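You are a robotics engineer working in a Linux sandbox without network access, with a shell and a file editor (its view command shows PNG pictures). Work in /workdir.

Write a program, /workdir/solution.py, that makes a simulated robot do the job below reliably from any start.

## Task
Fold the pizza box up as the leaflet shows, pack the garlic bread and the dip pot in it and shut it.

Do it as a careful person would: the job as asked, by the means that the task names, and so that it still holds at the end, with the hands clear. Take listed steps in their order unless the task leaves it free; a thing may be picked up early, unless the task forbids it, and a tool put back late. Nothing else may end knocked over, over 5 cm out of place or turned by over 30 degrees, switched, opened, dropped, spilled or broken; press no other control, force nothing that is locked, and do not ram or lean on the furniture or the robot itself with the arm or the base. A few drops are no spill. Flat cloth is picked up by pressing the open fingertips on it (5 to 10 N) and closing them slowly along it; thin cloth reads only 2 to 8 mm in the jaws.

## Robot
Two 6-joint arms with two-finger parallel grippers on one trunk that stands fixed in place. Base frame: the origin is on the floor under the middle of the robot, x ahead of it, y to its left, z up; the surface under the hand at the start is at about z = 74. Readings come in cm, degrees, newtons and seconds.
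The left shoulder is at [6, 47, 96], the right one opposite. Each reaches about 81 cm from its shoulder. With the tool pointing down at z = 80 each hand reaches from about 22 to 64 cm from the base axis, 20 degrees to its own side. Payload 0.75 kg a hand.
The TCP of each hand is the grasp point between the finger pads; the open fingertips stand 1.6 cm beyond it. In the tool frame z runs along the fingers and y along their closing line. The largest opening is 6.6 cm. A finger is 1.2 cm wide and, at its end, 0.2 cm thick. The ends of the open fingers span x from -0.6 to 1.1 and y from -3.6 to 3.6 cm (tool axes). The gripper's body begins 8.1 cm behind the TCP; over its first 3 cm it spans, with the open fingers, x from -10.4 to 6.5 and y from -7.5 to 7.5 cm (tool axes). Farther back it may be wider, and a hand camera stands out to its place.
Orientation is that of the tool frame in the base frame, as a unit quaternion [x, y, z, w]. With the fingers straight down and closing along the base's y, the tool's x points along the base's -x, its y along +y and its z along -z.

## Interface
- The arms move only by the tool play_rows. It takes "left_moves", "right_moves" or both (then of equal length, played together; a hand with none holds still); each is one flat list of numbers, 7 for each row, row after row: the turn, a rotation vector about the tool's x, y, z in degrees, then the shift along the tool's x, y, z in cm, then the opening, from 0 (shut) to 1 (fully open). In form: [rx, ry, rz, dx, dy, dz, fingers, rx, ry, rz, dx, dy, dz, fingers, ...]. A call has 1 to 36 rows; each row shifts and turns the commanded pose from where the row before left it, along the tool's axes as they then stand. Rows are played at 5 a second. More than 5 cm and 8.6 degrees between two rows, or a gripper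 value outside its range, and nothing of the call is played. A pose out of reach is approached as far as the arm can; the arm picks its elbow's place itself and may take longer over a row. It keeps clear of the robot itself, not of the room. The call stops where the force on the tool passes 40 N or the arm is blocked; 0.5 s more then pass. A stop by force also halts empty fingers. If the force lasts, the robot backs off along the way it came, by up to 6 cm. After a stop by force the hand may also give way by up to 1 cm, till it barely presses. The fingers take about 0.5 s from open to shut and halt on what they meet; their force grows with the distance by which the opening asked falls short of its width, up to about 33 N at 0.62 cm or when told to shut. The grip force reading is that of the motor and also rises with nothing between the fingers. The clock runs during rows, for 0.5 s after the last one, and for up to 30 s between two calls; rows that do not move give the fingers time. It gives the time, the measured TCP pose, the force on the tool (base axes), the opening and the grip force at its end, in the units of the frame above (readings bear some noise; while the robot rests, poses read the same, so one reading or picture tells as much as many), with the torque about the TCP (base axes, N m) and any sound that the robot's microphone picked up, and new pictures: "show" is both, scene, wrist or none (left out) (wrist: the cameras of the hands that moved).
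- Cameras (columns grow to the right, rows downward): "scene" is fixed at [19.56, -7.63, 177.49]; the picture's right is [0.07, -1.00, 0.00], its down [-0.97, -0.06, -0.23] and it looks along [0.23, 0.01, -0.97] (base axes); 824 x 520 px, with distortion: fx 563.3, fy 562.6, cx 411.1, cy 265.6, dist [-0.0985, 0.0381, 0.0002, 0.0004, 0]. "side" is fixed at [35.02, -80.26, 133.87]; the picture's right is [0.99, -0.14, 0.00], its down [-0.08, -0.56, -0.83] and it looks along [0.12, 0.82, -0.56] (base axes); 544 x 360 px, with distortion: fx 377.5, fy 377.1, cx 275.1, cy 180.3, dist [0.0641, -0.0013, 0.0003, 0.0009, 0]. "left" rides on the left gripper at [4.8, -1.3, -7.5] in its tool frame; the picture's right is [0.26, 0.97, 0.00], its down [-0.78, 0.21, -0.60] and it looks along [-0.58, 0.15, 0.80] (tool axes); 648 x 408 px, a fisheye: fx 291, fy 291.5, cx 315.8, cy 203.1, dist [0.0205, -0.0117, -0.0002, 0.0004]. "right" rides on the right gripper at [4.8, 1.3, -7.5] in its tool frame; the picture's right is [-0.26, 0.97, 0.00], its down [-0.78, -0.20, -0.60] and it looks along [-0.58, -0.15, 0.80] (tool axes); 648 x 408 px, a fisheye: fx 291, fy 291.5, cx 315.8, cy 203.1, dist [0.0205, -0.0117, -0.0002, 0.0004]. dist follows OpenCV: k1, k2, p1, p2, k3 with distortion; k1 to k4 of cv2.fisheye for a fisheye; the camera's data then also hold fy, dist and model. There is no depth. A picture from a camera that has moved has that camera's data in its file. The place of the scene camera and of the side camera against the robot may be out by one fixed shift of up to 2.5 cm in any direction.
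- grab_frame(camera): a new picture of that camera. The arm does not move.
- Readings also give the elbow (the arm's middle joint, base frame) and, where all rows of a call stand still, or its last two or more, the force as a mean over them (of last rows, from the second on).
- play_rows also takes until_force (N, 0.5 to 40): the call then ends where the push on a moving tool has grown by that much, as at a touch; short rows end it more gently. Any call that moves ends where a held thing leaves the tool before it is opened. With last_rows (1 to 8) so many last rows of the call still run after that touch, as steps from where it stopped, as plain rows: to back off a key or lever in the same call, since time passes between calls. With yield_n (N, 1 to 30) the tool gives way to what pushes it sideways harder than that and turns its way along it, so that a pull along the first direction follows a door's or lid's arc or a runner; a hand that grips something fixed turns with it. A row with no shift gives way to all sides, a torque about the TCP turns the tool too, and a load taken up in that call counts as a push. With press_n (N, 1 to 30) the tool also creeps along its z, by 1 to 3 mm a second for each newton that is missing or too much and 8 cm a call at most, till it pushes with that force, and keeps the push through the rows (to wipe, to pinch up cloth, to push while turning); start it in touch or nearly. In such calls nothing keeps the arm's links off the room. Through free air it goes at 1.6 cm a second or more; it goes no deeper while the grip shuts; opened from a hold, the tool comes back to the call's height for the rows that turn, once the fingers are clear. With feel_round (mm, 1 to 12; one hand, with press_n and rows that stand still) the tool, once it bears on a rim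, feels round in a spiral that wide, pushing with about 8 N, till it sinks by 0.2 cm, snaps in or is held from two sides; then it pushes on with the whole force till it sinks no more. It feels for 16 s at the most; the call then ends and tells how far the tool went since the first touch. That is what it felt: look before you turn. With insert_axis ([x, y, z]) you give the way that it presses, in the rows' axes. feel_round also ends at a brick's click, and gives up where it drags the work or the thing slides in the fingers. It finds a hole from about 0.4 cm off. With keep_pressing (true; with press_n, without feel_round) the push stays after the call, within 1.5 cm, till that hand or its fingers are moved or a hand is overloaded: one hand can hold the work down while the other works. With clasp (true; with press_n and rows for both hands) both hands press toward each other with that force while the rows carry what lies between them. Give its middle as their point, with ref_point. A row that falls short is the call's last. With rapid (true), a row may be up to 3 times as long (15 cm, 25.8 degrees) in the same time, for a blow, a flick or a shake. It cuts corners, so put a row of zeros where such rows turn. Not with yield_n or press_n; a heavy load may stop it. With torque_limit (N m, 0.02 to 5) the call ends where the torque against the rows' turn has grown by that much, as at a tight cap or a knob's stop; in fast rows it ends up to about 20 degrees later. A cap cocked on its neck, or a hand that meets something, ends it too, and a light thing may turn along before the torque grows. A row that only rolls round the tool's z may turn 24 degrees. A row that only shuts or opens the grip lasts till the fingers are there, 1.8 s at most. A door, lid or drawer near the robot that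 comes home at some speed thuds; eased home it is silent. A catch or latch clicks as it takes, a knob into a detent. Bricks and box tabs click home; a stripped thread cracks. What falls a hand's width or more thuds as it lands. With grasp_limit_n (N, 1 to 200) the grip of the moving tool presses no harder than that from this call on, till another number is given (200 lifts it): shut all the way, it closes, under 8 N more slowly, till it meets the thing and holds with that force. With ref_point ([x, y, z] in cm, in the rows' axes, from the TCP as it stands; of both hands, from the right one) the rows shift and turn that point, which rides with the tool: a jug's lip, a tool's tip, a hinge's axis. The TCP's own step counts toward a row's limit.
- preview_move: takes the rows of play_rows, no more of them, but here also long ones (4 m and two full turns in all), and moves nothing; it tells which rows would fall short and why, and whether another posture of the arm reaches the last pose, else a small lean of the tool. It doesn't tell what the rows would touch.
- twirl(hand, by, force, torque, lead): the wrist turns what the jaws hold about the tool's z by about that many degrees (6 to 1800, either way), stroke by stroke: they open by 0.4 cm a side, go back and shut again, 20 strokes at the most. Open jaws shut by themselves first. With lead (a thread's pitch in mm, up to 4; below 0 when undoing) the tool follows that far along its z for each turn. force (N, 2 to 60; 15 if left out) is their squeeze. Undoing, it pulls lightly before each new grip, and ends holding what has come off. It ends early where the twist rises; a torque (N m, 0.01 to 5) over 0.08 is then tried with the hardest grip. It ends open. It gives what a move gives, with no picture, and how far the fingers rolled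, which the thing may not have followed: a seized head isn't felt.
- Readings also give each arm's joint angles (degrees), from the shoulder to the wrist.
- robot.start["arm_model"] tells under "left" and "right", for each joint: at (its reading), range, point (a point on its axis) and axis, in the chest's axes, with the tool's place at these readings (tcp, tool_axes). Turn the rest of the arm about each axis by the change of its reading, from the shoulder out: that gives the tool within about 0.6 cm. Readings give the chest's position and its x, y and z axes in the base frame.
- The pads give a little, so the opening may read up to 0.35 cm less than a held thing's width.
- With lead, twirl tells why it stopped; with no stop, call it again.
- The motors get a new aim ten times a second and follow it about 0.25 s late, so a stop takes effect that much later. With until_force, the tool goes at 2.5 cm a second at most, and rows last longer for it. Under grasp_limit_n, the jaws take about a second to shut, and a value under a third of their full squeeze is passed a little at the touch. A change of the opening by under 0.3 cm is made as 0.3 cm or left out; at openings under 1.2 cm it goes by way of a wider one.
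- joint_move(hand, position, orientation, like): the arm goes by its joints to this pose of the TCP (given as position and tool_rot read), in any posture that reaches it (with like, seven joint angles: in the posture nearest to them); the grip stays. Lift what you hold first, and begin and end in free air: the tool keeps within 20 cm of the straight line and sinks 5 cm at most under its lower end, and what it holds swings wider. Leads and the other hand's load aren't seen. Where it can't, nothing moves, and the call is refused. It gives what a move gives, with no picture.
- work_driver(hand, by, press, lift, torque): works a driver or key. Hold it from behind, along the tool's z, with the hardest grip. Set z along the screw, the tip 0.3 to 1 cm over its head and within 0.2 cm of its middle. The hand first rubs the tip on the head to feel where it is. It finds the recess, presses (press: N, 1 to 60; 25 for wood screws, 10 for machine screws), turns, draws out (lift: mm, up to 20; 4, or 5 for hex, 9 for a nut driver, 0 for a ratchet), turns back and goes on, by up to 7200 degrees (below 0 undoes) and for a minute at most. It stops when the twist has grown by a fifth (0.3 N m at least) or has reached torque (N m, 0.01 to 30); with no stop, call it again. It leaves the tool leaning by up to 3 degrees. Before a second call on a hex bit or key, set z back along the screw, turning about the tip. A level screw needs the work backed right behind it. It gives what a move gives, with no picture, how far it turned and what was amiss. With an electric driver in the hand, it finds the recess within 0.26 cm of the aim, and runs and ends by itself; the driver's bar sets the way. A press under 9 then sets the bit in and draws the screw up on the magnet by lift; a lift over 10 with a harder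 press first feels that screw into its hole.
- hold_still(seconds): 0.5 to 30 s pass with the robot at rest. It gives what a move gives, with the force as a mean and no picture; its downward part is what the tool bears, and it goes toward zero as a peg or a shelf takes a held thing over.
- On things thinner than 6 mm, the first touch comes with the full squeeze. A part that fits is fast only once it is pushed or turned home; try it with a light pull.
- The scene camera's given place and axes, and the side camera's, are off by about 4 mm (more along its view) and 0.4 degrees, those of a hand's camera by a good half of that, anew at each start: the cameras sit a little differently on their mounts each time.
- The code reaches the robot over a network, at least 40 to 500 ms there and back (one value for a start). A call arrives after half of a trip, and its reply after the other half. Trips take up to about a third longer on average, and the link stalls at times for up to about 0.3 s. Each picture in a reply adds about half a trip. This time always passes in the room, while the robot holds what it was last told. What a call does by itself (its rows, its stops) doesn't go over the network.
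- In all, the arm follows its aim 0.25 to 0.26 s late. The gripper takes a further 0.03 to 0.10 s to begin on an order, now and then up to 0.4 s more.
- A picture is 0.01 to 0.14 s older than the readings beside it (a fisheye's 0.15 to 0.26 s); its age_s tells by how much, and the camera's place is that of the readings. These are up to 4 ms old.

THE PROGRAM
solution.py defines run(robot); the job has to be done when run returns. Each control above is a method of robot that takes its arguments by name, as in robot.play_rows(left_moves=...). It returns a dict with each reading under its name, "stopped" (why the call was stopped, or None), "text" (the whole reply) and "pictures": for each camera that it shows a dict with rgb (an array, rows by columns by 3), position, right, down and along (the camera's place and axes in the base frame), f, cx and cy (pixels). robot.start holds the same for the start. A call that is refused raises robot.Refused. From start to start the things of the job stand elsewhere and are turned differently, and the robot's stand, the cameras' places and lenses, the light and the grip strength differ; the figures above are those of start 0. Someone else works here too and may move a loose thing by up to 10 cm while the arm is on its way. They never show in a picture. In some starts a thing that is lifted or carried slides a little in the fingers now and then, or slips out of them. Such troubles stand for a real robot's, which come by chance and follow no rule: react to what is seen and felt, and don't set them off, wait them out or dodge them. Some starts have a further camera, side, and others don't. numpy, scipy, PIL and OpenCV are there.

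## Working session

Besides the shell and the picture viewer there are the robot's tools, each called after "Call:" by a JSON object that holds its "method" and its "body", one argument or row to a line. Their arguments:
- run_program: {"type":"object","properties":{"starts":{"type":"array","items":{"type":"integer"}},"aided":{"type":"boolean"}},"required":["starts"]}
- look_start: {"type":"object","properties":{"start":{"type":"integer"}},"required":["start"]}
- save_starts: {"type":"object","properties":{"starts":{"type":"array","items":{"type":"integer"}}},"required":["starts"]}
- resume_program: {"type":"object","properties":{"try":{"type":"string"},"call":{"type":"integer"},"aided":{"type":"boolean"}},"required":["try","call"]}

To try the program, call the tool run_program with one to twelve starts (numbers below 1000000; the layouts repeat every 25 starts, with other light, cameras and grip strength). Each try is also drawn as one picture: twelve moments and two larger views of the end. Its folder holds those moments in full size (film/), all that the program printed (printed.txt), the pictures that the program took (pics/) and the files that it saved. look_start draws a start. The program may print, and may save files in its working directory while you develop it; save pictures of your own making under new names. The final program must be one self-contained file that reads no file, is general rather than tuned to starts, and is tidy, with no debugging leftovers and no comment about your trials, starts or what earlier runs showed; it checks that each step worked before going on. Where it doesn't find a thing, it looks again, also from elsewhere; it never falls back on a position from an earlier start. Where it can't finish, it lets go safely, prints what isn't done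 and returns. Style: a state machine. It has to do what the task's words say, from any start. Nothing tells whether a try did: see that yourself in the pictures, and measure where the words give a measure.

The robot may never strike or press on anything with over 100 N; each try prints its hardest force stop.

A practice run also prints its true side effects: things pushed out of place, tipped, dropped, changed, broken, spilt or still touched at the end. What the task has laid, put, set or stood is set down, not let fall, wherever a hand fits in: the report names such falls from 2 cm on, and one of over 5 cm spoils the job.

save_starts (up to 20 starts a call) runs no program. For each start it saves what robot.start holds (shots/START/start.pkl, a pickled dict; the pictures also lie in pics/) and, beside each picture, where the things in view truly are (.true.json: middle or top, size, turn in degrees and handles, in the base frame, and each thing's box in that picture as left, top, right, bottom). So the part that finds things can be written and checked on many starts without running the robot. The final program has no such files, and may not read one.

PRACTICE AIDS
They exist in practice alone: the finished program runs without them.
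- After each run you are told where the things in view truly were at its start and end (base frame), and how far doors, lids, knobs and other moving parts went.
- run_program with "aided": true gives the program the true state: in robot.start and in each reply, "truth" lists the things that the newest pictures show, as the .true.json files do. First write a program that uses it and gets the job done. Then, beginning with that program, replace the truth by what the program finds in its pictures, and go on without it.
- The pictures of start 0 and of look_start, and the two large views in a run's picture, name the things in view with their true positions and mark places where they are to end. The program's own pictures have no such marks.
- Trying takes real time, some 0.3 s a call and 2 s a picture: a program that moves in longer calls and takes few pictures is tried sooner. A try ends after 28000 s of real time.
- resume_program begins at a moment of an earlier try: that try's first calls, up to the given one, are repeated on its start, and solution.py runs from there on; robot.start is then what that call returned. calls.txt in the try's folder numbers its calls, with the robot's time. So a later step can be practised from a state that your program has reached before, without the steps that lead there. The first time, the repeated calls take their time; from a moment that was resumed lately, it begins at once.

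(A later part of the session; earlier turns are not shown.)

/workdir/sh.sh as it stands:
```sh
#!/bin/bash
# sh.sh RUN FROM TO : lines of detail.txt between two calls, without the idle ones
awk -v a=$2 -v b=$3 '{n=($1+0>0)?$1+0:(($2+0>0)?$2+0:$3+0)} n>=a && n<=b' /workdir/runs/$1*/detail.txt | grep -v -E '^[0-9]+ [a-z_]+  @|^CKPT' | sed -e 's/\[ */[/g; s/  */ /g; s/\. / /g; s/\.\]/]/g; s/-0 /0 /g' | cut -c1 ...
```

Call:
{"method": "run_program", "body": {
  "starts": [11,13,14,16],
  "aided": true
}}

```text
start 11: the program ran to its end; ended at 985 s after 636 calls; force stops 1, the hardest at 40 N; side effects: none; picture: runs/113_start11/film.png
truly, at the start (base frame, cm): pizza box middle [46.8, 3.8, 74.1], turned 158.0 degrees; garlic bread middle [38.9, 40.5, 75.2], turned -121.0 degrees; pizza box inside top [46.7, 3.7, 74.3], turned 158.0 degrees; dip pot middle [54.4, -34.0, 75.1], turned -36.0 degrees; pizza box right lid wing middle [27.9, -14.4, 74.1], turned to 0.0 degrees (shut 90.0, open 0.0); pizza box lid middle [37.8, -18.1, 74.1], turned to 0.0 degrees (shut 90.0, open 0.0); pizza box right front ear middle [40.7, 19.5, 74.1], turned to -0.0 degrees (shut 90.0, open 0.0); pizza box right back ear middle [31.5, -3.0, 74.1], turned to 0.0 degrees (shut 90.0, open 0.0); pizza box back wall middle [42.2, -7.4, 74.1], turned to -0.0 degrees (shut 90.0, open 0.0); pizza box right side middle [36.0, 8.2, 74.1], turned to 0.0 degrees (shut 90.0, open 0.0); pizza box lid flap middle [33.6, -28.5, 74.1], turned to 0.0 degrees (shut 90.0, open 0.0); pizza box left lid wing middle [47.5, -22.5, 74.1], turned to 0.0 degrees (shut 90.0, open 0.0); pizza box front wall middle [51.4, 15.1, 74.1], turned to -0.0 degrees (shut 90.0, open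 0.0); pizza box wall top middle [52.4, 17.6, 74.1], turned to -0.0 degrees (shut 90.0, open 0.0); pizza box left back ear middle [53.0, -11.7, 74.1], turned to 0.0 degrees (shut 90.0, open 0.0); pizza box inner wall middle [53.5, 20.2, 74.1], turned to 0.0 degrees (shut 90.0, open 0.0)
truly, at the end (base frame, cm): pizza box middle [37.6, 0.6, 74.1], turned 177.0 degrees; pizza box inside top [37.6, 0.5, 74.3], turned 177.0 degrees; pizza box wall top middle [38.0, 10.0, 79.0], turned to 92.4 degrees (shut 90.0, open 0.0); pizza box front wall middle [38.0, 10.3, 76.6], turned to 89.4 degrees (shut 90.0, open 0.0); pizza box inner wall middle [38.0, 9.6, 76.6], turned to 86.8 degrees (shut 90.0, open 0.0); pizza box back wall middle [37.1, -9.1, 76.6], turned to 87.6 degrees (shut 90.0, open 0.0); pizza box right side middle [28.4, 1.1, 76.6], turned to 89.6 degrees (shut 90.0, open 0.0); pizza box right lid wing middle [29.2, 0.6, 76.8], turned to 100.6 degrees (shut 90.0, open 0.0); pizza box lid middle [37.5, -0.1, 78.7], turned to 94.4 degrees (shut 90.0, open 0.0); pizza box left side middle [46.7, 0.2, 76.6], turned to 90.5 degrees (shut 90.0, open 0.0)
truly, parts that move: pizza box right lid wing turns from 90 (shut) to 0 (open) degrees: 0 at the start, 0 to 172 on the way, 100.6 at the end; pizza box lid turns from 90 (shut) to 0 (open) degrees: 0 at the start, -0.5 to 94.5 on the way, 94.4 at the end; pizza box right front ear turns from 90 (shut) to 0 (open) degrees: -0 at the start, -34.6 to 147 on the way, 89.6 at the end; pizza box right back ear turns from 90 (shut) to 0 (open) degrees: 0 at the start, -30.8 to 150.3 on the way, 89.4 at the end; pizza box back wall turns from 90 (shut) to 0 (open) degrees: -0 at the start, -1.3 to 90.5 on the way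, 87.6 at the end; pizza box right side turns from 90 (shut) to 0 (open) degrees: 0 at the start, 0 to 148.3 on the way, 89.6 at the end; pizza box lid flap turns from 90 (shut) to 0 (open) degrees: 0 at the start, 0 to 106.1 on the way, 85.3 at the end; pizza box left lid wing turns from 90 (shut) to 0 (open) degrees: 0 at the start, 0 to 172 on the way, 101.6 at the end
position 54 43,7,186 41,9,195 40,8,196 | 
sides 77 p11 p20 S p0 p0 p0 p0 | ns=13 fs=92 ffe=-38 fbe=-38
sides: the robot stopped
sides 169 p0 S | ns=87 nfe=-16 nbe=-10
ears 199 F F F F | nfe=86 nbe=88 ffe=84 fbe=86
hook 275 p7 S | front=10 top=67
front_wall 326  | front=89 top=85 inner=94 ffe=90
back_wall 368 p1 p4 | back=31
wings 403 F F | back=0 nw=51 fw=52
crease_wings 462 S S | top=91 inner=88 nw=102 fw=102
back_wall 506  | back=19
flap 525 F | back=14 flap=58
pack 540  | 
shut 581  | back=88 lid=94 flap=85

start 13: the program ran to its end; ended at 1686 s after 1070 calls; force stops 6, the hardest at 51 N; side effects: none; picture: runs/113_start13/film.png
truly, at the start (base frame, cm): pizza box middle [40.4, -11.9, 74.1], turned 42.0 degrees; garlic bread middle [50.4, 32.1, 75.2], turned -12.0 degrees; pizza box inside top [40.3, -11.8, 74.3], turned 42.0 degrees; dip pot middle [24.2, -30.6, 75.1], turned 35.0 degrees; pizza box left side middle [31.8, -19.7, 74.1], turned to 0.0 degrees (shut 90.0, open 0.0); pizza box left front ear middle [40.1, -28.8, 74.1], turned to -0.0 degrees (shut 90.0, open 0.0); pizza box lid middle [24.5, 5.6, 74.1], turned to 0.0 degrees (shut 90.0, open 0.0); pizza box front wall middle [48.6, -20.9, 74.1], turned to -0.0 degrees (shut 90.0, open 0.0); pizza box wall top middle [50.4, -23.0, 74.1], turned to -0.0 degrees (shut 90.0, open 0.0); pizza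 box back wall middle [32.3, -3.0, 74.1], turned to -0.0 degrees (shut 90.0, open 0.0); pizza box left back ear middle [23.7, -10.8, 74.1], turned to 0.0 degrees (shut 90.0, open 0.0); pizza box right lid wing middle [32.1, 13.0, 74.1], turned to 0.0 degrees (shut 90.0, open 0.0); pizza box inner wall middle [52.3, -25.0, 74.1], turned to 0.0 degrees (shut 90.0, open 0.0); pizza box right back ear middle [40.9, 4.8, 74.1], turned to 0.0 degrees (shut 90.0, open 0.0); pizza box left lid wing middle [16.4, -1.3, 74.1], turned to 0.0 degrees (shut 90.0, open 0.0); pizza box lid flap middle [17.0, 13.9, 74.1], turned to 0.0 degrees (shut 90.0, open 0.0)
truly, at the end (base frame, cm): pizza box middle [37.8, -0.5, 74.1], turned 4.0 degrees; pizza box inside top [37.8, -0.3, 74.3], turned 4.0 degrees; pizza box wall top middle [38.5, -9.8, 79.1], turned to 90.3 degrees (shut 90.0, open 0.0); pizza box front wall middle [38.5, -10.1, 76.6], turned to 89.4 degrees (shut 90.0, open 0.0); pizza box inner wall middle [38.5, -9.5, 76.6], turned to 89.3 degrees (shut 90.0, open 0.0); pizza box lid flap middle [38.5, -9.0, 76.4], turned to 84.8 degrees (shut 90.0, open 0.0); pizza box back wall middle [37.1, 9.2, 76.6], turned to 87.6 degrees (shut 90.0, open 0.0); pizza box left side middle [28.7, -1.2, 76.6], turned to 89.6 degrees (shut 90.0, open 0.0); pizza box left lid wing middle [29.4, -0.7, 76.8], turned to 98.0 degrees (shut 90.0, open 0.0); pizza box lid middle [37.8, 0.2, 78.7], turned to 94.5 degrees (shut 90.0, open 0.0); pizza box right side middle [47.0, 0.2, 76.6], turned to 89.9 degrees (shut 90.0, open 0.0)
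truly, parts that move: pizza box left side turns from 90 (shut) to 0 (open) degrees: 0 at the start, 0 to 145.9 on the way, 89.6 at the end; pizza box left front ear turns from 90 (shut) to 0 (open) degrees: -0 at the start, -27.2 to 146.7 on the way, 89.6 at the end; pizza box lid turns from 90 (shut) to 0 (open) degrees: 0 at the start, -0.4 to 94.5 on the way, 94.5 at the end; pizza box front wall turns from 90 (shut) to 0 (open) degrees: -0 at the start, -0.2 to 90.7 on the way, 89.4 at the end; pizza box wall top turns from 90 (shut) to 0 (open) degrees: -0 at the start, -0 to 118.9 on the way, 90.3 at the end; pizza box back wall turns from 90 (shut) to 0 (open) degrees: -0 at the start, -1.2 to 90.5 on the way, 87.6 at the end; pizza box left back ear turns from 90 (shut) to 0 (open) degrees: 0 at the start, -23.9 to 148.1 on the way, 89.4 at the end; pizza box right lid wing turns from 90 (shut) to 0 (open) degrees: 0 at the start, 0 to 172 on the way, 101.2 at the end
position 57 43,-11,22 44,-10,1 43,-10,-10 42,-9,-12 41,-9,-13 41,-9,-15 40,-9,-15 | 
position: the blank does not slide into reach
position 108 40,-9,-16 | 
sides 119 p2 p13 p18 S p0 p0 p0 S S S 39,-9,-18 S S S | ns=27 fs=90 ffe=-33 fbe=-33
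sides: the near side does not come up
sides 329 39,-9,-18 S S S 39,-8,-18 S S S | ns=85 nfe=-12 nbe=-7
ears 463 F F F F | nfe=86 nbe=87 ffe=82 fbe=85
hook 539 ! p1 p6 S | front=9 top=69
  ? 645 front_wall [-0.0 0.2 0.1] ffe=90-8
front_wall 602  | front=90 top=82 inner=98 ffe=90
  ? 652 loosen [-0.0 0.3 -0.0] ffe=90-8
  ? 663 loosen [0.1 0.1 0.3] ffe=90-8
  ? 671 loosen [0.0 0.1 0.0] ffe=90-8
  ? 679 loosen [-0.0 0.1 -0.0] ffe=90-8
  ? 687 loosen [-0.0 0.1 -0.0] ffe=90-8
  ? 695 loosen [-0.0 0.1 -0.0] ffe=90-8
  ? 703 loosen [-0.0 0.1 0.0] ffe=90-8
  ? 711 loosen [-0.0 0.1 -0.0] ffe=90-8
  ? 722 loosen [-0.0 0.1 -0.0] ffe=90-8
back_wall 645 ! p0 p0 p0 p0 p0 p0 p0 ! p0 | 
back_wall: an end of the blank does not come off the table
  ? 776 loosen [0.1 0.1 0.3] ffe=90-8
  ? 787 loosen [0.1 0.1 0.3] ffe=90-8
  ? 795 loosen [0.0 0.1 0.3] ffe=90-8
  ? 803 loosen [0.1 0.1 0.4] ffe=90-8
  ? 811 loosen [0.1 0.1 0.3] ffe=90-8
back_wall 731 ! p0 ! p0 p0 p0 ! p0 p3 p1 p1 | 
back_wall: an end of the blank does not come off the table
back_wall 820 p3 | back=28
wings 847 F F | back=0 nw=47 fw=47
  ? 935 crease_wings [0.2 -0.1 0.5] lid=0-8
crease_wings 904 S S | top=89 inner=91 nw=99 fw=102
back_wall 948  | back=19
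flap 967 F | back=13 flap=56
pack 985  | 
shut 1031  | back=88 lid=94 flap=85

start 14: the program ran to its end; ended at 1091 s after 620 calls; force stops 0; side effects: none; picture: runs/113_start14/film.png
truly, at the start (base frame, cm): pizza box middle [47.8, 3.8, 74.1], turned -176.0 degrees; garlic bread middle [52.0, 37.2, 75.2], turned 28.0 degrees; pizza box inside top [47.8, 3.6, 74.3], turned -176.0 degrees; dip pot middle [44.2, -41.0, 75.1], turned 46.0 degrees; pizza box right back ear middle [37.0, -9.0, 74.1], turned to 0.0 degrees (shut 90.0, open 0.0); pizza box right lid wing middle [38.8, -20.9, 74.1], turned to 0.0 degrees (shut 90.0, open 0.0); pizza box right side middle [36.2, 3.0, 74.1], turned to 0.0 degrees (shut 90.0, open 0.0); pizza box back wall middle [48.6, -8.3, 74.1], turned to -0.0 degrees (shut 90.0, open 0.0); pizza box lid middle [49.4, -19.9, 74.1], turned to 0.0 degrees (shut 90.0, open 0.0); pizza box right front ear middle [35.4, 15.2, 74.1], turned to -0.0 degrees (shut 90.0, open 0.0); pizza box lid flap middle [50.1, -31.0, 74.1], turned to 0.0 degrees (shut 90.0, open 0.0); pizza box left back ear middle [60.2, -7.4, 74.1], turned to 0.0 degrees (shut 90.0, open 0.0); pizza box front wall middle [46.9, 15.9, 74.1], turned to -0.0 degrees (shut 90.0, open 0.0); pizza box left lid wing middle [60.0, -19.5, 74.1], turned to 0.0 degrees (shut 90.0, open 0.0); pizza box wall top middle [46.8, 18.7, 74.1], turned to -0.0 degrees (shut 90.0, open 0.0); pizza box inner wall middle [46.6, 21.4, 74.1], turned to 0.0 degrees (shut 90.0, open 0.0)
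truly, at the end (base frame, cm): pizza box middle [38.6, 0.8, 74.1], turned 177.0 degrees; pizza box inside top [38.6, 0.6, 74.3], turned 177.0 degrees; pizza box wall top middle [39.0, 10.1, 79.0], turned to 92.9 degrees (shut 90.0, open 0.0); pizza box front wall middle [39.0, 10.4, 76.6], turned to 89.4 degrees (shut 90.0, open 0.0); pizza box inner wall middle [39.0, 9.7, 76.6], turned to 86.4 degrees (shut 90.0, open 0.0); pizza box back wall middle [38.1, -9.0, 76.6], turned to 87.6 degrees (shut 90.0, open 0.0); pizza box right side middle [29.4, 1.2, 76.6], turned to 89.9 degrees (shut 90.0, open 0.0); pizza box right lid wing middle [30.2, 0.7, 76.8], turned to 100.9 degrees (shut 90.0, open 0.0); pizza box lid middle [38.5, 0.1, 78.7], turned to 94.4 degrees (shut 90.0, open 0.0); pizza box left side middle [47.7, 0.3, 76.6], turned to 90.0 degrees (shut 90.0, open 0.0)
truly, parts that move: pizza box right back ear turns from 90 (shut) to 0 (open) degrees: 0 at the start, -39 to 150.6 on the way, 89.4 at the end; pizza box right lid wing turns from 90 (shut) to 0 (open) degrees: 0 at the start, 0 to 172 on the way, 100.9 at the end; pizza box right side turns from 90 (shut) to 0 (open) degrees: 0 at the start, 0 to 149.6 on the way, 89.9 at the end; pizza box back wall turns from 90 (shut) to 0 (open) degrees: -0 at the start, -1 to 90.5 on the way, 87.6 at the end; pizza box lid turns from 90 (shut) to 0 (open) degrees: 0 at the start, -0.4 to 94.4 on the way, 94.4 at the end; pizza box right front ear turns from 90 (shut) to 0 (open) degrees: -0 at the start, -40.4 to 146.4 on the way, 89.6 at the end; pizza box lid flap turns from 90 (shut) to 0 (open) degrees: 0 at the start, 0 to 114.9 on the way, 85.1 at the end; pizza box left back ear turns from 90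 (shut) to 0 (open) degrees: 0 at the start, -70 to 150.5 on the way, 90 at the end
position 52 41,8,197 39,8,198 | 
sides 69 p3 p12 p17 S p0 p0 S | ns=88 nfe=-19 nbe=-17 fs=91 ffe=-35 fbe=-35
ears 153 F F F F | nfe=86 nbe=89 ffe=82 fbe=86
hook 229 p9 S | front=10 top=71
front_wall 281  | front=90 top=82 inner=97 ffe=90
back_wall 319 p4 | back=28 lid=6
wings 346 F F | back=0 nw=49 fw=49
crease_wings 407 S S | top=91 inner=88 nw=102 fw=102
back_wall 451  | back=20
flap 470 F | back=15 flap=58
pack 488  | 
pack: the robot stopped
pack 538  | 
shut 563  | back=88 lid=94 flap=85

start 16: the program ran to its end; ended at 939 s after 587 calls; force stops 0; side effects: none; picture: runs/113_start16/film.png
truly, at the start (base frame, cm): pizza box middle [35.9, 7.5, 74.1], turned -175.0 degrees; garlic bread middle [43.4, 43.3, 75.2], turned 72.0 degrees; pizza box inside top [35.9, 7.4, 74.3], turned -175.0 degrees; dip pot middle [26.8, -33.9, 75.1], turned 94.0 degrees; pizza box back wall middle [36.9, -4.6, 74.1], turned to -0.0 degrees (shut 90.0, open 0.0); pizza box lid middle [37.8, -16.1, 74.1], turned to 0.0 degrees (shut 90.0, open 0.0); pizza box right back ear middle [25.3, -5.5, 74.1], turned to 0.0 degrees (shut 90.0, open 0.0); pizza box right lid wing middle [27.3, -17.3, 74.1], turned to 0.0 degrees (shut 90.0, open 0.0); pizza box left back ear middle [48.4, -3.5, 74.1], turned to 0.0 degrees (shut 90.0, open 0.0); pizza box left lid wing middle [48.4, -15.6, 74.1], turned to 0.0 degrees (shut 90.0, open 0.0); pizza box wall top middle [34.6, 22.4, 74.1], turned to -0.0 degrees (shut 90.0, open 0.0); pizza box inner wall middle [34.4, 25.1, 74.1], turned to 0.0 degrees (shut 90.0, open 0.0); pizza box front wall middle [34.9, 19.6, 74.1],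 turned to -0.0 degrees (shut 90.0, open 0.0); pizza box right side middle [24.3, 6.6, 74.1], turned to 0.0 degrees (shut 90.0, open 0.0); pizza box lid flap middle [38.7, -27.2, 74.1], turned to 0.0 degrees (shut 90.0, open 0.0); pizza box left front ear middle [46.4, 20.7, 74.1], turned to -0.0 degrees (shut 90.0, open 0.0)
truly, at the end (base frame, cm): pizza box middle [37.9, 0.4, 74.1], turned 175.0 degrees; pizza box inside top [37.9, 0.2, 74.3], turned 175.0 degrees; pizza box wall top middle [38.7, 9.7, 79.0], turned to 92.4 degrees (shut 90.0, open 0.0); pizza box front wall middle [38.7, 10.1, 76.6], turned to 89.4 degrees (shut 90.0, open 0.0); pizza box inner wall middle [38.7, 9.4, 76.6], turned to 86.9 degrees (shut 90.0, open 0.0); pizza box lid flap middle [38.6, 8.9, 76.4], turned to 85.1 degrees (shut 90.0, open 0.0); pizza box back wall middle [37.1, -9.3, 76.6], turned to 87.6 degrees (shut 90.0, open 0.0); pizza box right side middle [28.8, 1.2, 76.6], turned to 90.2 degrees (shut 90.0, open 0.0); pizza box right lid wing middle [29.6, 0.7, 76.8], turned to 101.3 degrees (shut 90.0, open 0.0); pizza box lid middle [37.8, -0.3, 78.7], turned to 94.4 degrees (shut 90.0, open 0.0); pizza box left lid wing middle [46.2, -0.7, 76.8], turned to 101.1 degrees (shut 90.0, open 0.0); pizza box left side middle [47.0, -0.4, 76.6], turned to 89.6 degrees (shut 90.0, open 0.0)
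truly, parts that move: pizza box back wall turns from 90 (shut) to 0 (open) degrees: -0 at the start, -2 to 90.5 on the way, 87.6 at the end; pizza box lid turns from 90 (shut) to 0 (open) degrees: 0 at the start, -1 to 94.4 on the way, 94.4 at the end; pizza box right back ear turns from 90 (shut) to 0 (open) degrees: 0 at the start, -34.7 to 152 on the way, 89.5 at the end; pizza box right lid wing turns from 90 (shut) to 0 (open) degrees: 0 at the start, 0 to 172 on the way, 101.3 at the end; pizza box left back ear turns from 90 (shut) to 0 (open) degrees: 0 at the start, -38.9 to 150 on the way, 90 at the end; pizza box left lid wing turns from 90 (shut) to 0 (open) degrees: 0 at the start, 0 to 172 on the way, 101.1 at the end; pizza box wall top turns from 90 (shut) to 0 (open) degrees: -0 at the start, -0.5 to 117.6 on the way, 92.4 at the end; pizza box inner wall turns from 90 (shut) to 0 (open) degrees: 0 at the start, -0.2 to 108.5 on the way, 86.9 at the end
position 56 40,8,195 | 
  ? 102 fold_side [0.1 0.1 0.4] fs=19+11
sides 67 p1 p11 p19 S S p0 p0 p0 S | ns=88 nfe=-20 nbe=-8 fs=87 ffe=-17 fbe=-17
ears 181 F F F F | nfe=85 nbe=89 ffe=85 fbe=83
hook 257 p8 S | front=10 top=68
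  ? 345 front_wall [0.2 -0.1 0.3] front=90-9
front_wall 309  | front=90 top=83 inner=96
  ? 352 loosen [0.1 -0.1 0.5] front=90-9
  ? 360 loosen [0.1 -0.0 0.5] front=90-9
  ? 371 back_wall [0.2 -0.1 0.9] front=90-9
back_wall 345 p4 | back=28 lid=7 fbe=88
wings 375 F F | back=0 nw=47 fw=49
crease_wings 426 S S | top=91 inner=88 nw=102 fw=102
back_wall 470  | back=20
flap 489 F | back=14 flap=56
pack 504  | 
shut 547  | back=88 lid=94 flap=85
```

```bash
cd /workdir
./sh.sh 113_start14 505 563 | cut -c1-150; echo; ./sh.sh 113_start13 205 262 | cut -c1-150; echo;  ./sh.sh 113_start13 645 690 | cut -c1-150
```

```text
505 FIND dip pot right [-0.5 0.1 -50 ]
506 carry r[-0.1 0.1 0 ] F6 d43p28 @38.5,1.6,178
507 carry r[0.1 0 0 ] F6 d43p27 w4.6 @38.5,1.6,178
508 carry r[0.1 0 0 ] F5 d43p27 w4.6 @38.5,1.6,178
511 carry r[0 0.2 -0.1] F9 d52p40 w4.6 @38.5,1.6,178
512 carry r[0.1 -0.1 -0.1] F8 d52p49 w5.8 @38.6,1.6,178
514 FIND dip pot None [0.1 -0.3 13 ]
518 LOOK pack [-0.05 0.09 -0.4] top=93-7 inner=86+6
519 FIND garlic bread None [0.5 -0.1 0 ]
520 FIND garlic bread None [0.4 -0.1 -0.1]
523 FIND garlic bread left [0.5 -0.2 -0.6]
524 carry l[-0.2 -0.1 -0.1] F11 d47p40 @38.6,1.6,178
525 carry l[-0.2 -0.1 -0.2] F11 d47p40 w5.1 @38.6,1.6,178
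526 carry l[-0.1 -0.1 -0.1] F11 d47p40 w5.1 @38.6,1.6,178
 STOP 527 stopped in row 2 (left hand): the held thing left the tool; the commanded pose is now the measured one
532 recover l[0 -0.1 0 ] F20 d47p42 w2.5 @38.6,1.6,178
533 recover l[0 0 -0] F19 d47p48 w2.5 r[0.1 -0.2 -0.1] F9 d32p58 @38.6,1.6,178
538 LOOK recover [-0.05 0.09 -0.4] top=93-7 inner=86+6
542 LOOK pack [-0.05 0.10 -0.4] top=93-7
543 FIND dip pot None [0.1 -0.3 13 ]
547 LOOK pack [-0.05 0.11 -0.5] top=93-7
548 FIND garlic bread None [0.2 -0.1 1 ]
549 FIND garlic bread None [0.2 -0.1 1.1]
551 FIND garlic bread left [0.3 -0.2 -0.1]
552 carry l[-0.3 -0.2 -0.1] F7 d47p40 @38.6,1.6,178
553 carry l[-0.3 -0.2 -0.2] F10 d47p40 w6.3 @38.6,1.6,178
554 carry l[-0.2 -0.2 -0.1] F10 d47p40 w6.3 @38.6,1.6,178
555 carry l[-0.5 -0.1 -0.1] F11 d47p41 w5.2 @38.6,1.6,178
556 carry l[-0.5 -0.1 0 ] F11 d47p41 w4.3 @38.6,1.6,178
557 carry l[-0.4 -0.1 0.1] F11 d47p41 w4.4 @38.6,1.6,178
560 carry l[-0.1 -0.2 0 ] F14 d51p50 w4.4 @38.6,1.6,178
561 carry l[0.1 0 0 ] F9 d52p60 w5.6 @38.6,1.6,178
563 FIND garlic bread None [-0.1 -0.3 3 ]

206 sweep l[0.1 0.8 -1.2] F7 d45p25 r[0 0 -0] F25 d51p51 @39.6,-8.0,-16
208 sweep l[0.2 0 0.1] F18 d43p38 @39.6,-8.0,-16
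213 LOOK fold_side [-0.03 0.11 -0.0] 
217 LOOK slide_to [-0.04 0.10 -0.0] 
219 stand r[0 0.1 0.1] F14 d50p50 @39.2,-8.7,-16
224 LOOK fold_side [0.02 0.15 -0.0] 
226 sweep l[0 0.8 -1.3] F6 d45p25 r[0 -0.1 -0.1] F27 d50p50 @39.2,-8.7,-16
228 sweep l[0 0.1 -0.2] F18 d43p38 @39.2,-8.7,-16
233 LOOK fold_side [0.01 0.16 -0.0] 
237 LOOK slide_to [0.01 0.16 -0.0] 
239 stand r[-0.1 0.3 0.2] F11 d49p49 @38.7,-9.3,-16
244 LOOK fold_side [0.02 0.15 0.0] 
246 sweep l[0.1 1 -1.6] F6 d45p25 r[0 -0.1 -0.1] F24 d49p49 ns=27 @38.7,-9.3,-16
248 sweep l[0.1 0.3 -0.4] F19 d44p39 @38.7,-9.3,-16
253 LOOK fold_side [0.01 0.10 0.0] 
257 LOOK slide_to [0.01 0.11 0.0] 
259 slide r[-0.3 -0.3 -0.3] F9 d47p54 l[0.1 -0.2 -0.2] F9 d48p42 @39.1,-8.9,-18

645 LOOK front_wall [-0.01 0.22 0.1] top=82+12 ffe=90-8
647 stand r[-0.1 -0.1 -0.2] F24 d53p38 @34.7,3.9,-0
652 LOOK loosen [-0.03 0.25 -0.0] top=82+12 ffe=90-8
654 meet l[-0.2 0.1 0 ] F23 d29p31 w3.2 r[0.1 0 0 ] F22 d53p38 @34.7,3.9,-0
 STOP 655 stopped in row 4 (left hand): the force on the tool passed its limit at 42 N (the readings are from after the 
658 meet l[0 0 -0] F6 d30p31 w3.5 r[0.1 -0.1 -0.1] F21 d53p38 @34.6,4.0,-1
659 pry l[0 -0.3 0 ] F11 d33p60 w3.2 r[0 -0.1 0 ] F20 d53p38 @34.6,4.0,-1
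663 LOOK loosen [0.12 0.07 0.3] top=82+12 ffe=90-8
665 meet l[-0.1 0 0 ] F12 d29p30 w3.2 r[0 -0.1 0 ] F20 d53p38 @34.7,4.0,-0
666 meet l[0.1 0.7 0 ] F34 d30p30 w3.4 r[0.1 -0.1 0 ] F20 d53p38 @34.6,4.0,-1
667 pry l[0 -0.1 -0.1] F13 d33p59 w3.2 r[0 -0.1 0 ] F23 d53p38 @34.7,4.0,-0
671 LOOK loosen [0.01 0.07 0.0] top=82+12 ffe=90-8
673 meet l[-0.1 0.1 0.1] F21 d29p31 w3.2 r[0.1 -0.1 -0.1] F20 d53p38 @34.7,4.0,-0
674 meet l[0.6 -0.3 0.3] F8 d30p30 w3.2 r[0 -0.1 -0.1] F22 d53p38 @34.7,4.0,-0
675 pry l[0.1 -0.2 0 ] F12 d33p59 w3.2 r[0 -0.1 -0.1] F21 d53p38 @34.7,4.0,-0
679 LOOK loosen [-0.01 0.08 -0.0] top=82+12 ffe=90-8
681 meet l[0.1 0 0.1] F15 d29p31 w3.2 r[0 -0.1 -0.1] F20 d53p38 @34.7,4.0,-0
682 meet l[0.4 -0.2 0.1] F9 d30p30 w3.2 r[0 -0.1 -0.1] F22 d53p38 @34.7,4.0,-0
683 pry l[0 -0.2 0 ] F13 d33p59 w3.2 r[0 -0.1 -0.1] F21 d53p38 @34.7,4.0,-0
687 LOOK loosen [-0.01 0.08 -0.0] top=82+12 ffe=90-8
689 meet l[0 -0.1 0 ] F16 d29p30 w3.2 r[0 -0.1 -0.1] F19 d53p38 @34.7,4.0,-0
690 meet l[0.2 0.5 0 ] F28 d30p30 w3.4 r[0 -0.1 -0.1] F20 d53p38 @34.7,4.0,-0
```

```bash
cd /workdir; ./sh.sh 113_start13 57 80 | cut -c1-150; grep -h "^cal\|cal " runs/113_start*/detail.txt; ./sh.sh 113_start11 150 169 | cut -c1-150; echo; ./sh.sh 113_start16 96 125 | cut -c1-150
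```

```text
61 LOOK slide_to [0.01 0.04 0.2] 
63 slide r[-0.1 0 0.2] F10 d47p54 l[-0.2 -0.1 0.1] F9 d48p45 @42.9,-10.7,22
67 LOOK slide_to [-0.03 0.11 0.1] 
69 slide r[0.1 0.1 0 ] F10 d48p54 l[0 -0.2 0.1] F8 d48p42 @43.7,-10.1,1
73 LOOK slide_to [-0.00 0.20 0.1] 
75 slide r[0 0.2 0.2] F10 d48p55 l[0.1 -0.1 0.2] F9 d48p38 @43.3,-9.7,-10
79 LOOK slide_to [0.06 0.12 0.1] 
cal 0.88 [ 0.2 -0.2] [ 0.5 -0.   0.1 -0.1 -0.9  0.1] [ 0.2 -0.2  0.  -1.3  0.7  1.4]
cal 0.90 [ 0.3 -0.2] [-1.6 -0.2  0.   6.  -1.   2.2] [-1.1 -0.4 -0.1  2.6  0.5 -1.1]
cal 0.94 [-0.4 -0.1] [-0.3 -0.4  0.2  2.   0.7 -4.2] [-1.4 -0.3 -0.   3.1  3.1 -3.8]
cal 0.87 [-0.1  0.4] [-0.6 -0.   0.4 -0.9  2.2 -0.4] [ 1.2 -0.5  0.1 -0.7 -1.4 -0.7]
154 LOOK fold_side [0.02 -0.02 -0.1] ns=13-3
156 meet r[0.1 0 0.1] F24 d45p31 l[0 0 0] F28 d50p51 @39.6,7.9,197
157 meet r[-0.8 -0.1 0 ] F41 d45p33 l[0.1 0 0 ] F26 d50p51 @39.6,7.9,197
 STOP 158 stopped in row 2 (right hand): the force on the tool passed its limit at 40 N (the readings are from after the
163 recover l[-0.1 -0.1 0 ] F9 d50p51 r[-0.1 0 0 ] F12 d45p34 @39.6,7.9,197
164 recover l[0 0 -0] F20 d50p56 r[0 -0.1 0.1] F19 d44p39 @39.5,8.1,197
169 LOOK recover [-0.01 0.03 -0.1] 

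96 meet l[0.1 0.1 0 ] F10 d54p42 r[0 0.1 -0.1] F22 d53p28 @39.9,8.5,195
97 meet l[-0.1 0 0 ] F12 d53p40 r[-0.1 0.1 -0.1] F24 d53p28 @39.9,8.5,195
98 pry l[0 0 -0.1] F24 d54p45 r[-0.1 0.1 -0.1] F23 d53p28 fs=19 @39.8,8.5,196
102 LOOK fold_side [0.08 0.06 0.4] fs=19+11
104 sweep l[-1.3 -0.4 -1.7] F7 d45p38 r[-0.1 0.1 -0.1] F23 d53p28 @39.8,8.5,196
106 sweep l[0.2 0 0.1] F21 d50p50 @39.8,8.5,196
111 LOOK fold_side [0.06 0.01 0.5] fs=19+5 ffe=0-6 fbe=0-3
115 LOOK slide_to [0.06 0.01 0.5] ffe=0-6
117 stand r[0.4 0 0.3] F13 d53p27 @39.6,8.1,196
122 LOOK fold_side [0.08 0.06 0.4] 
124 sweep l[0.3 -0.1 0.3] F23 d45p38 r[0 0.2 -0.1] F24 d53p27 fs=140 ffe=-9 fbe=-9 @39.6,8.1,196
125 dwelt fs=150 ffe=-39 fbe=-39 @39.6,8.1,196
```

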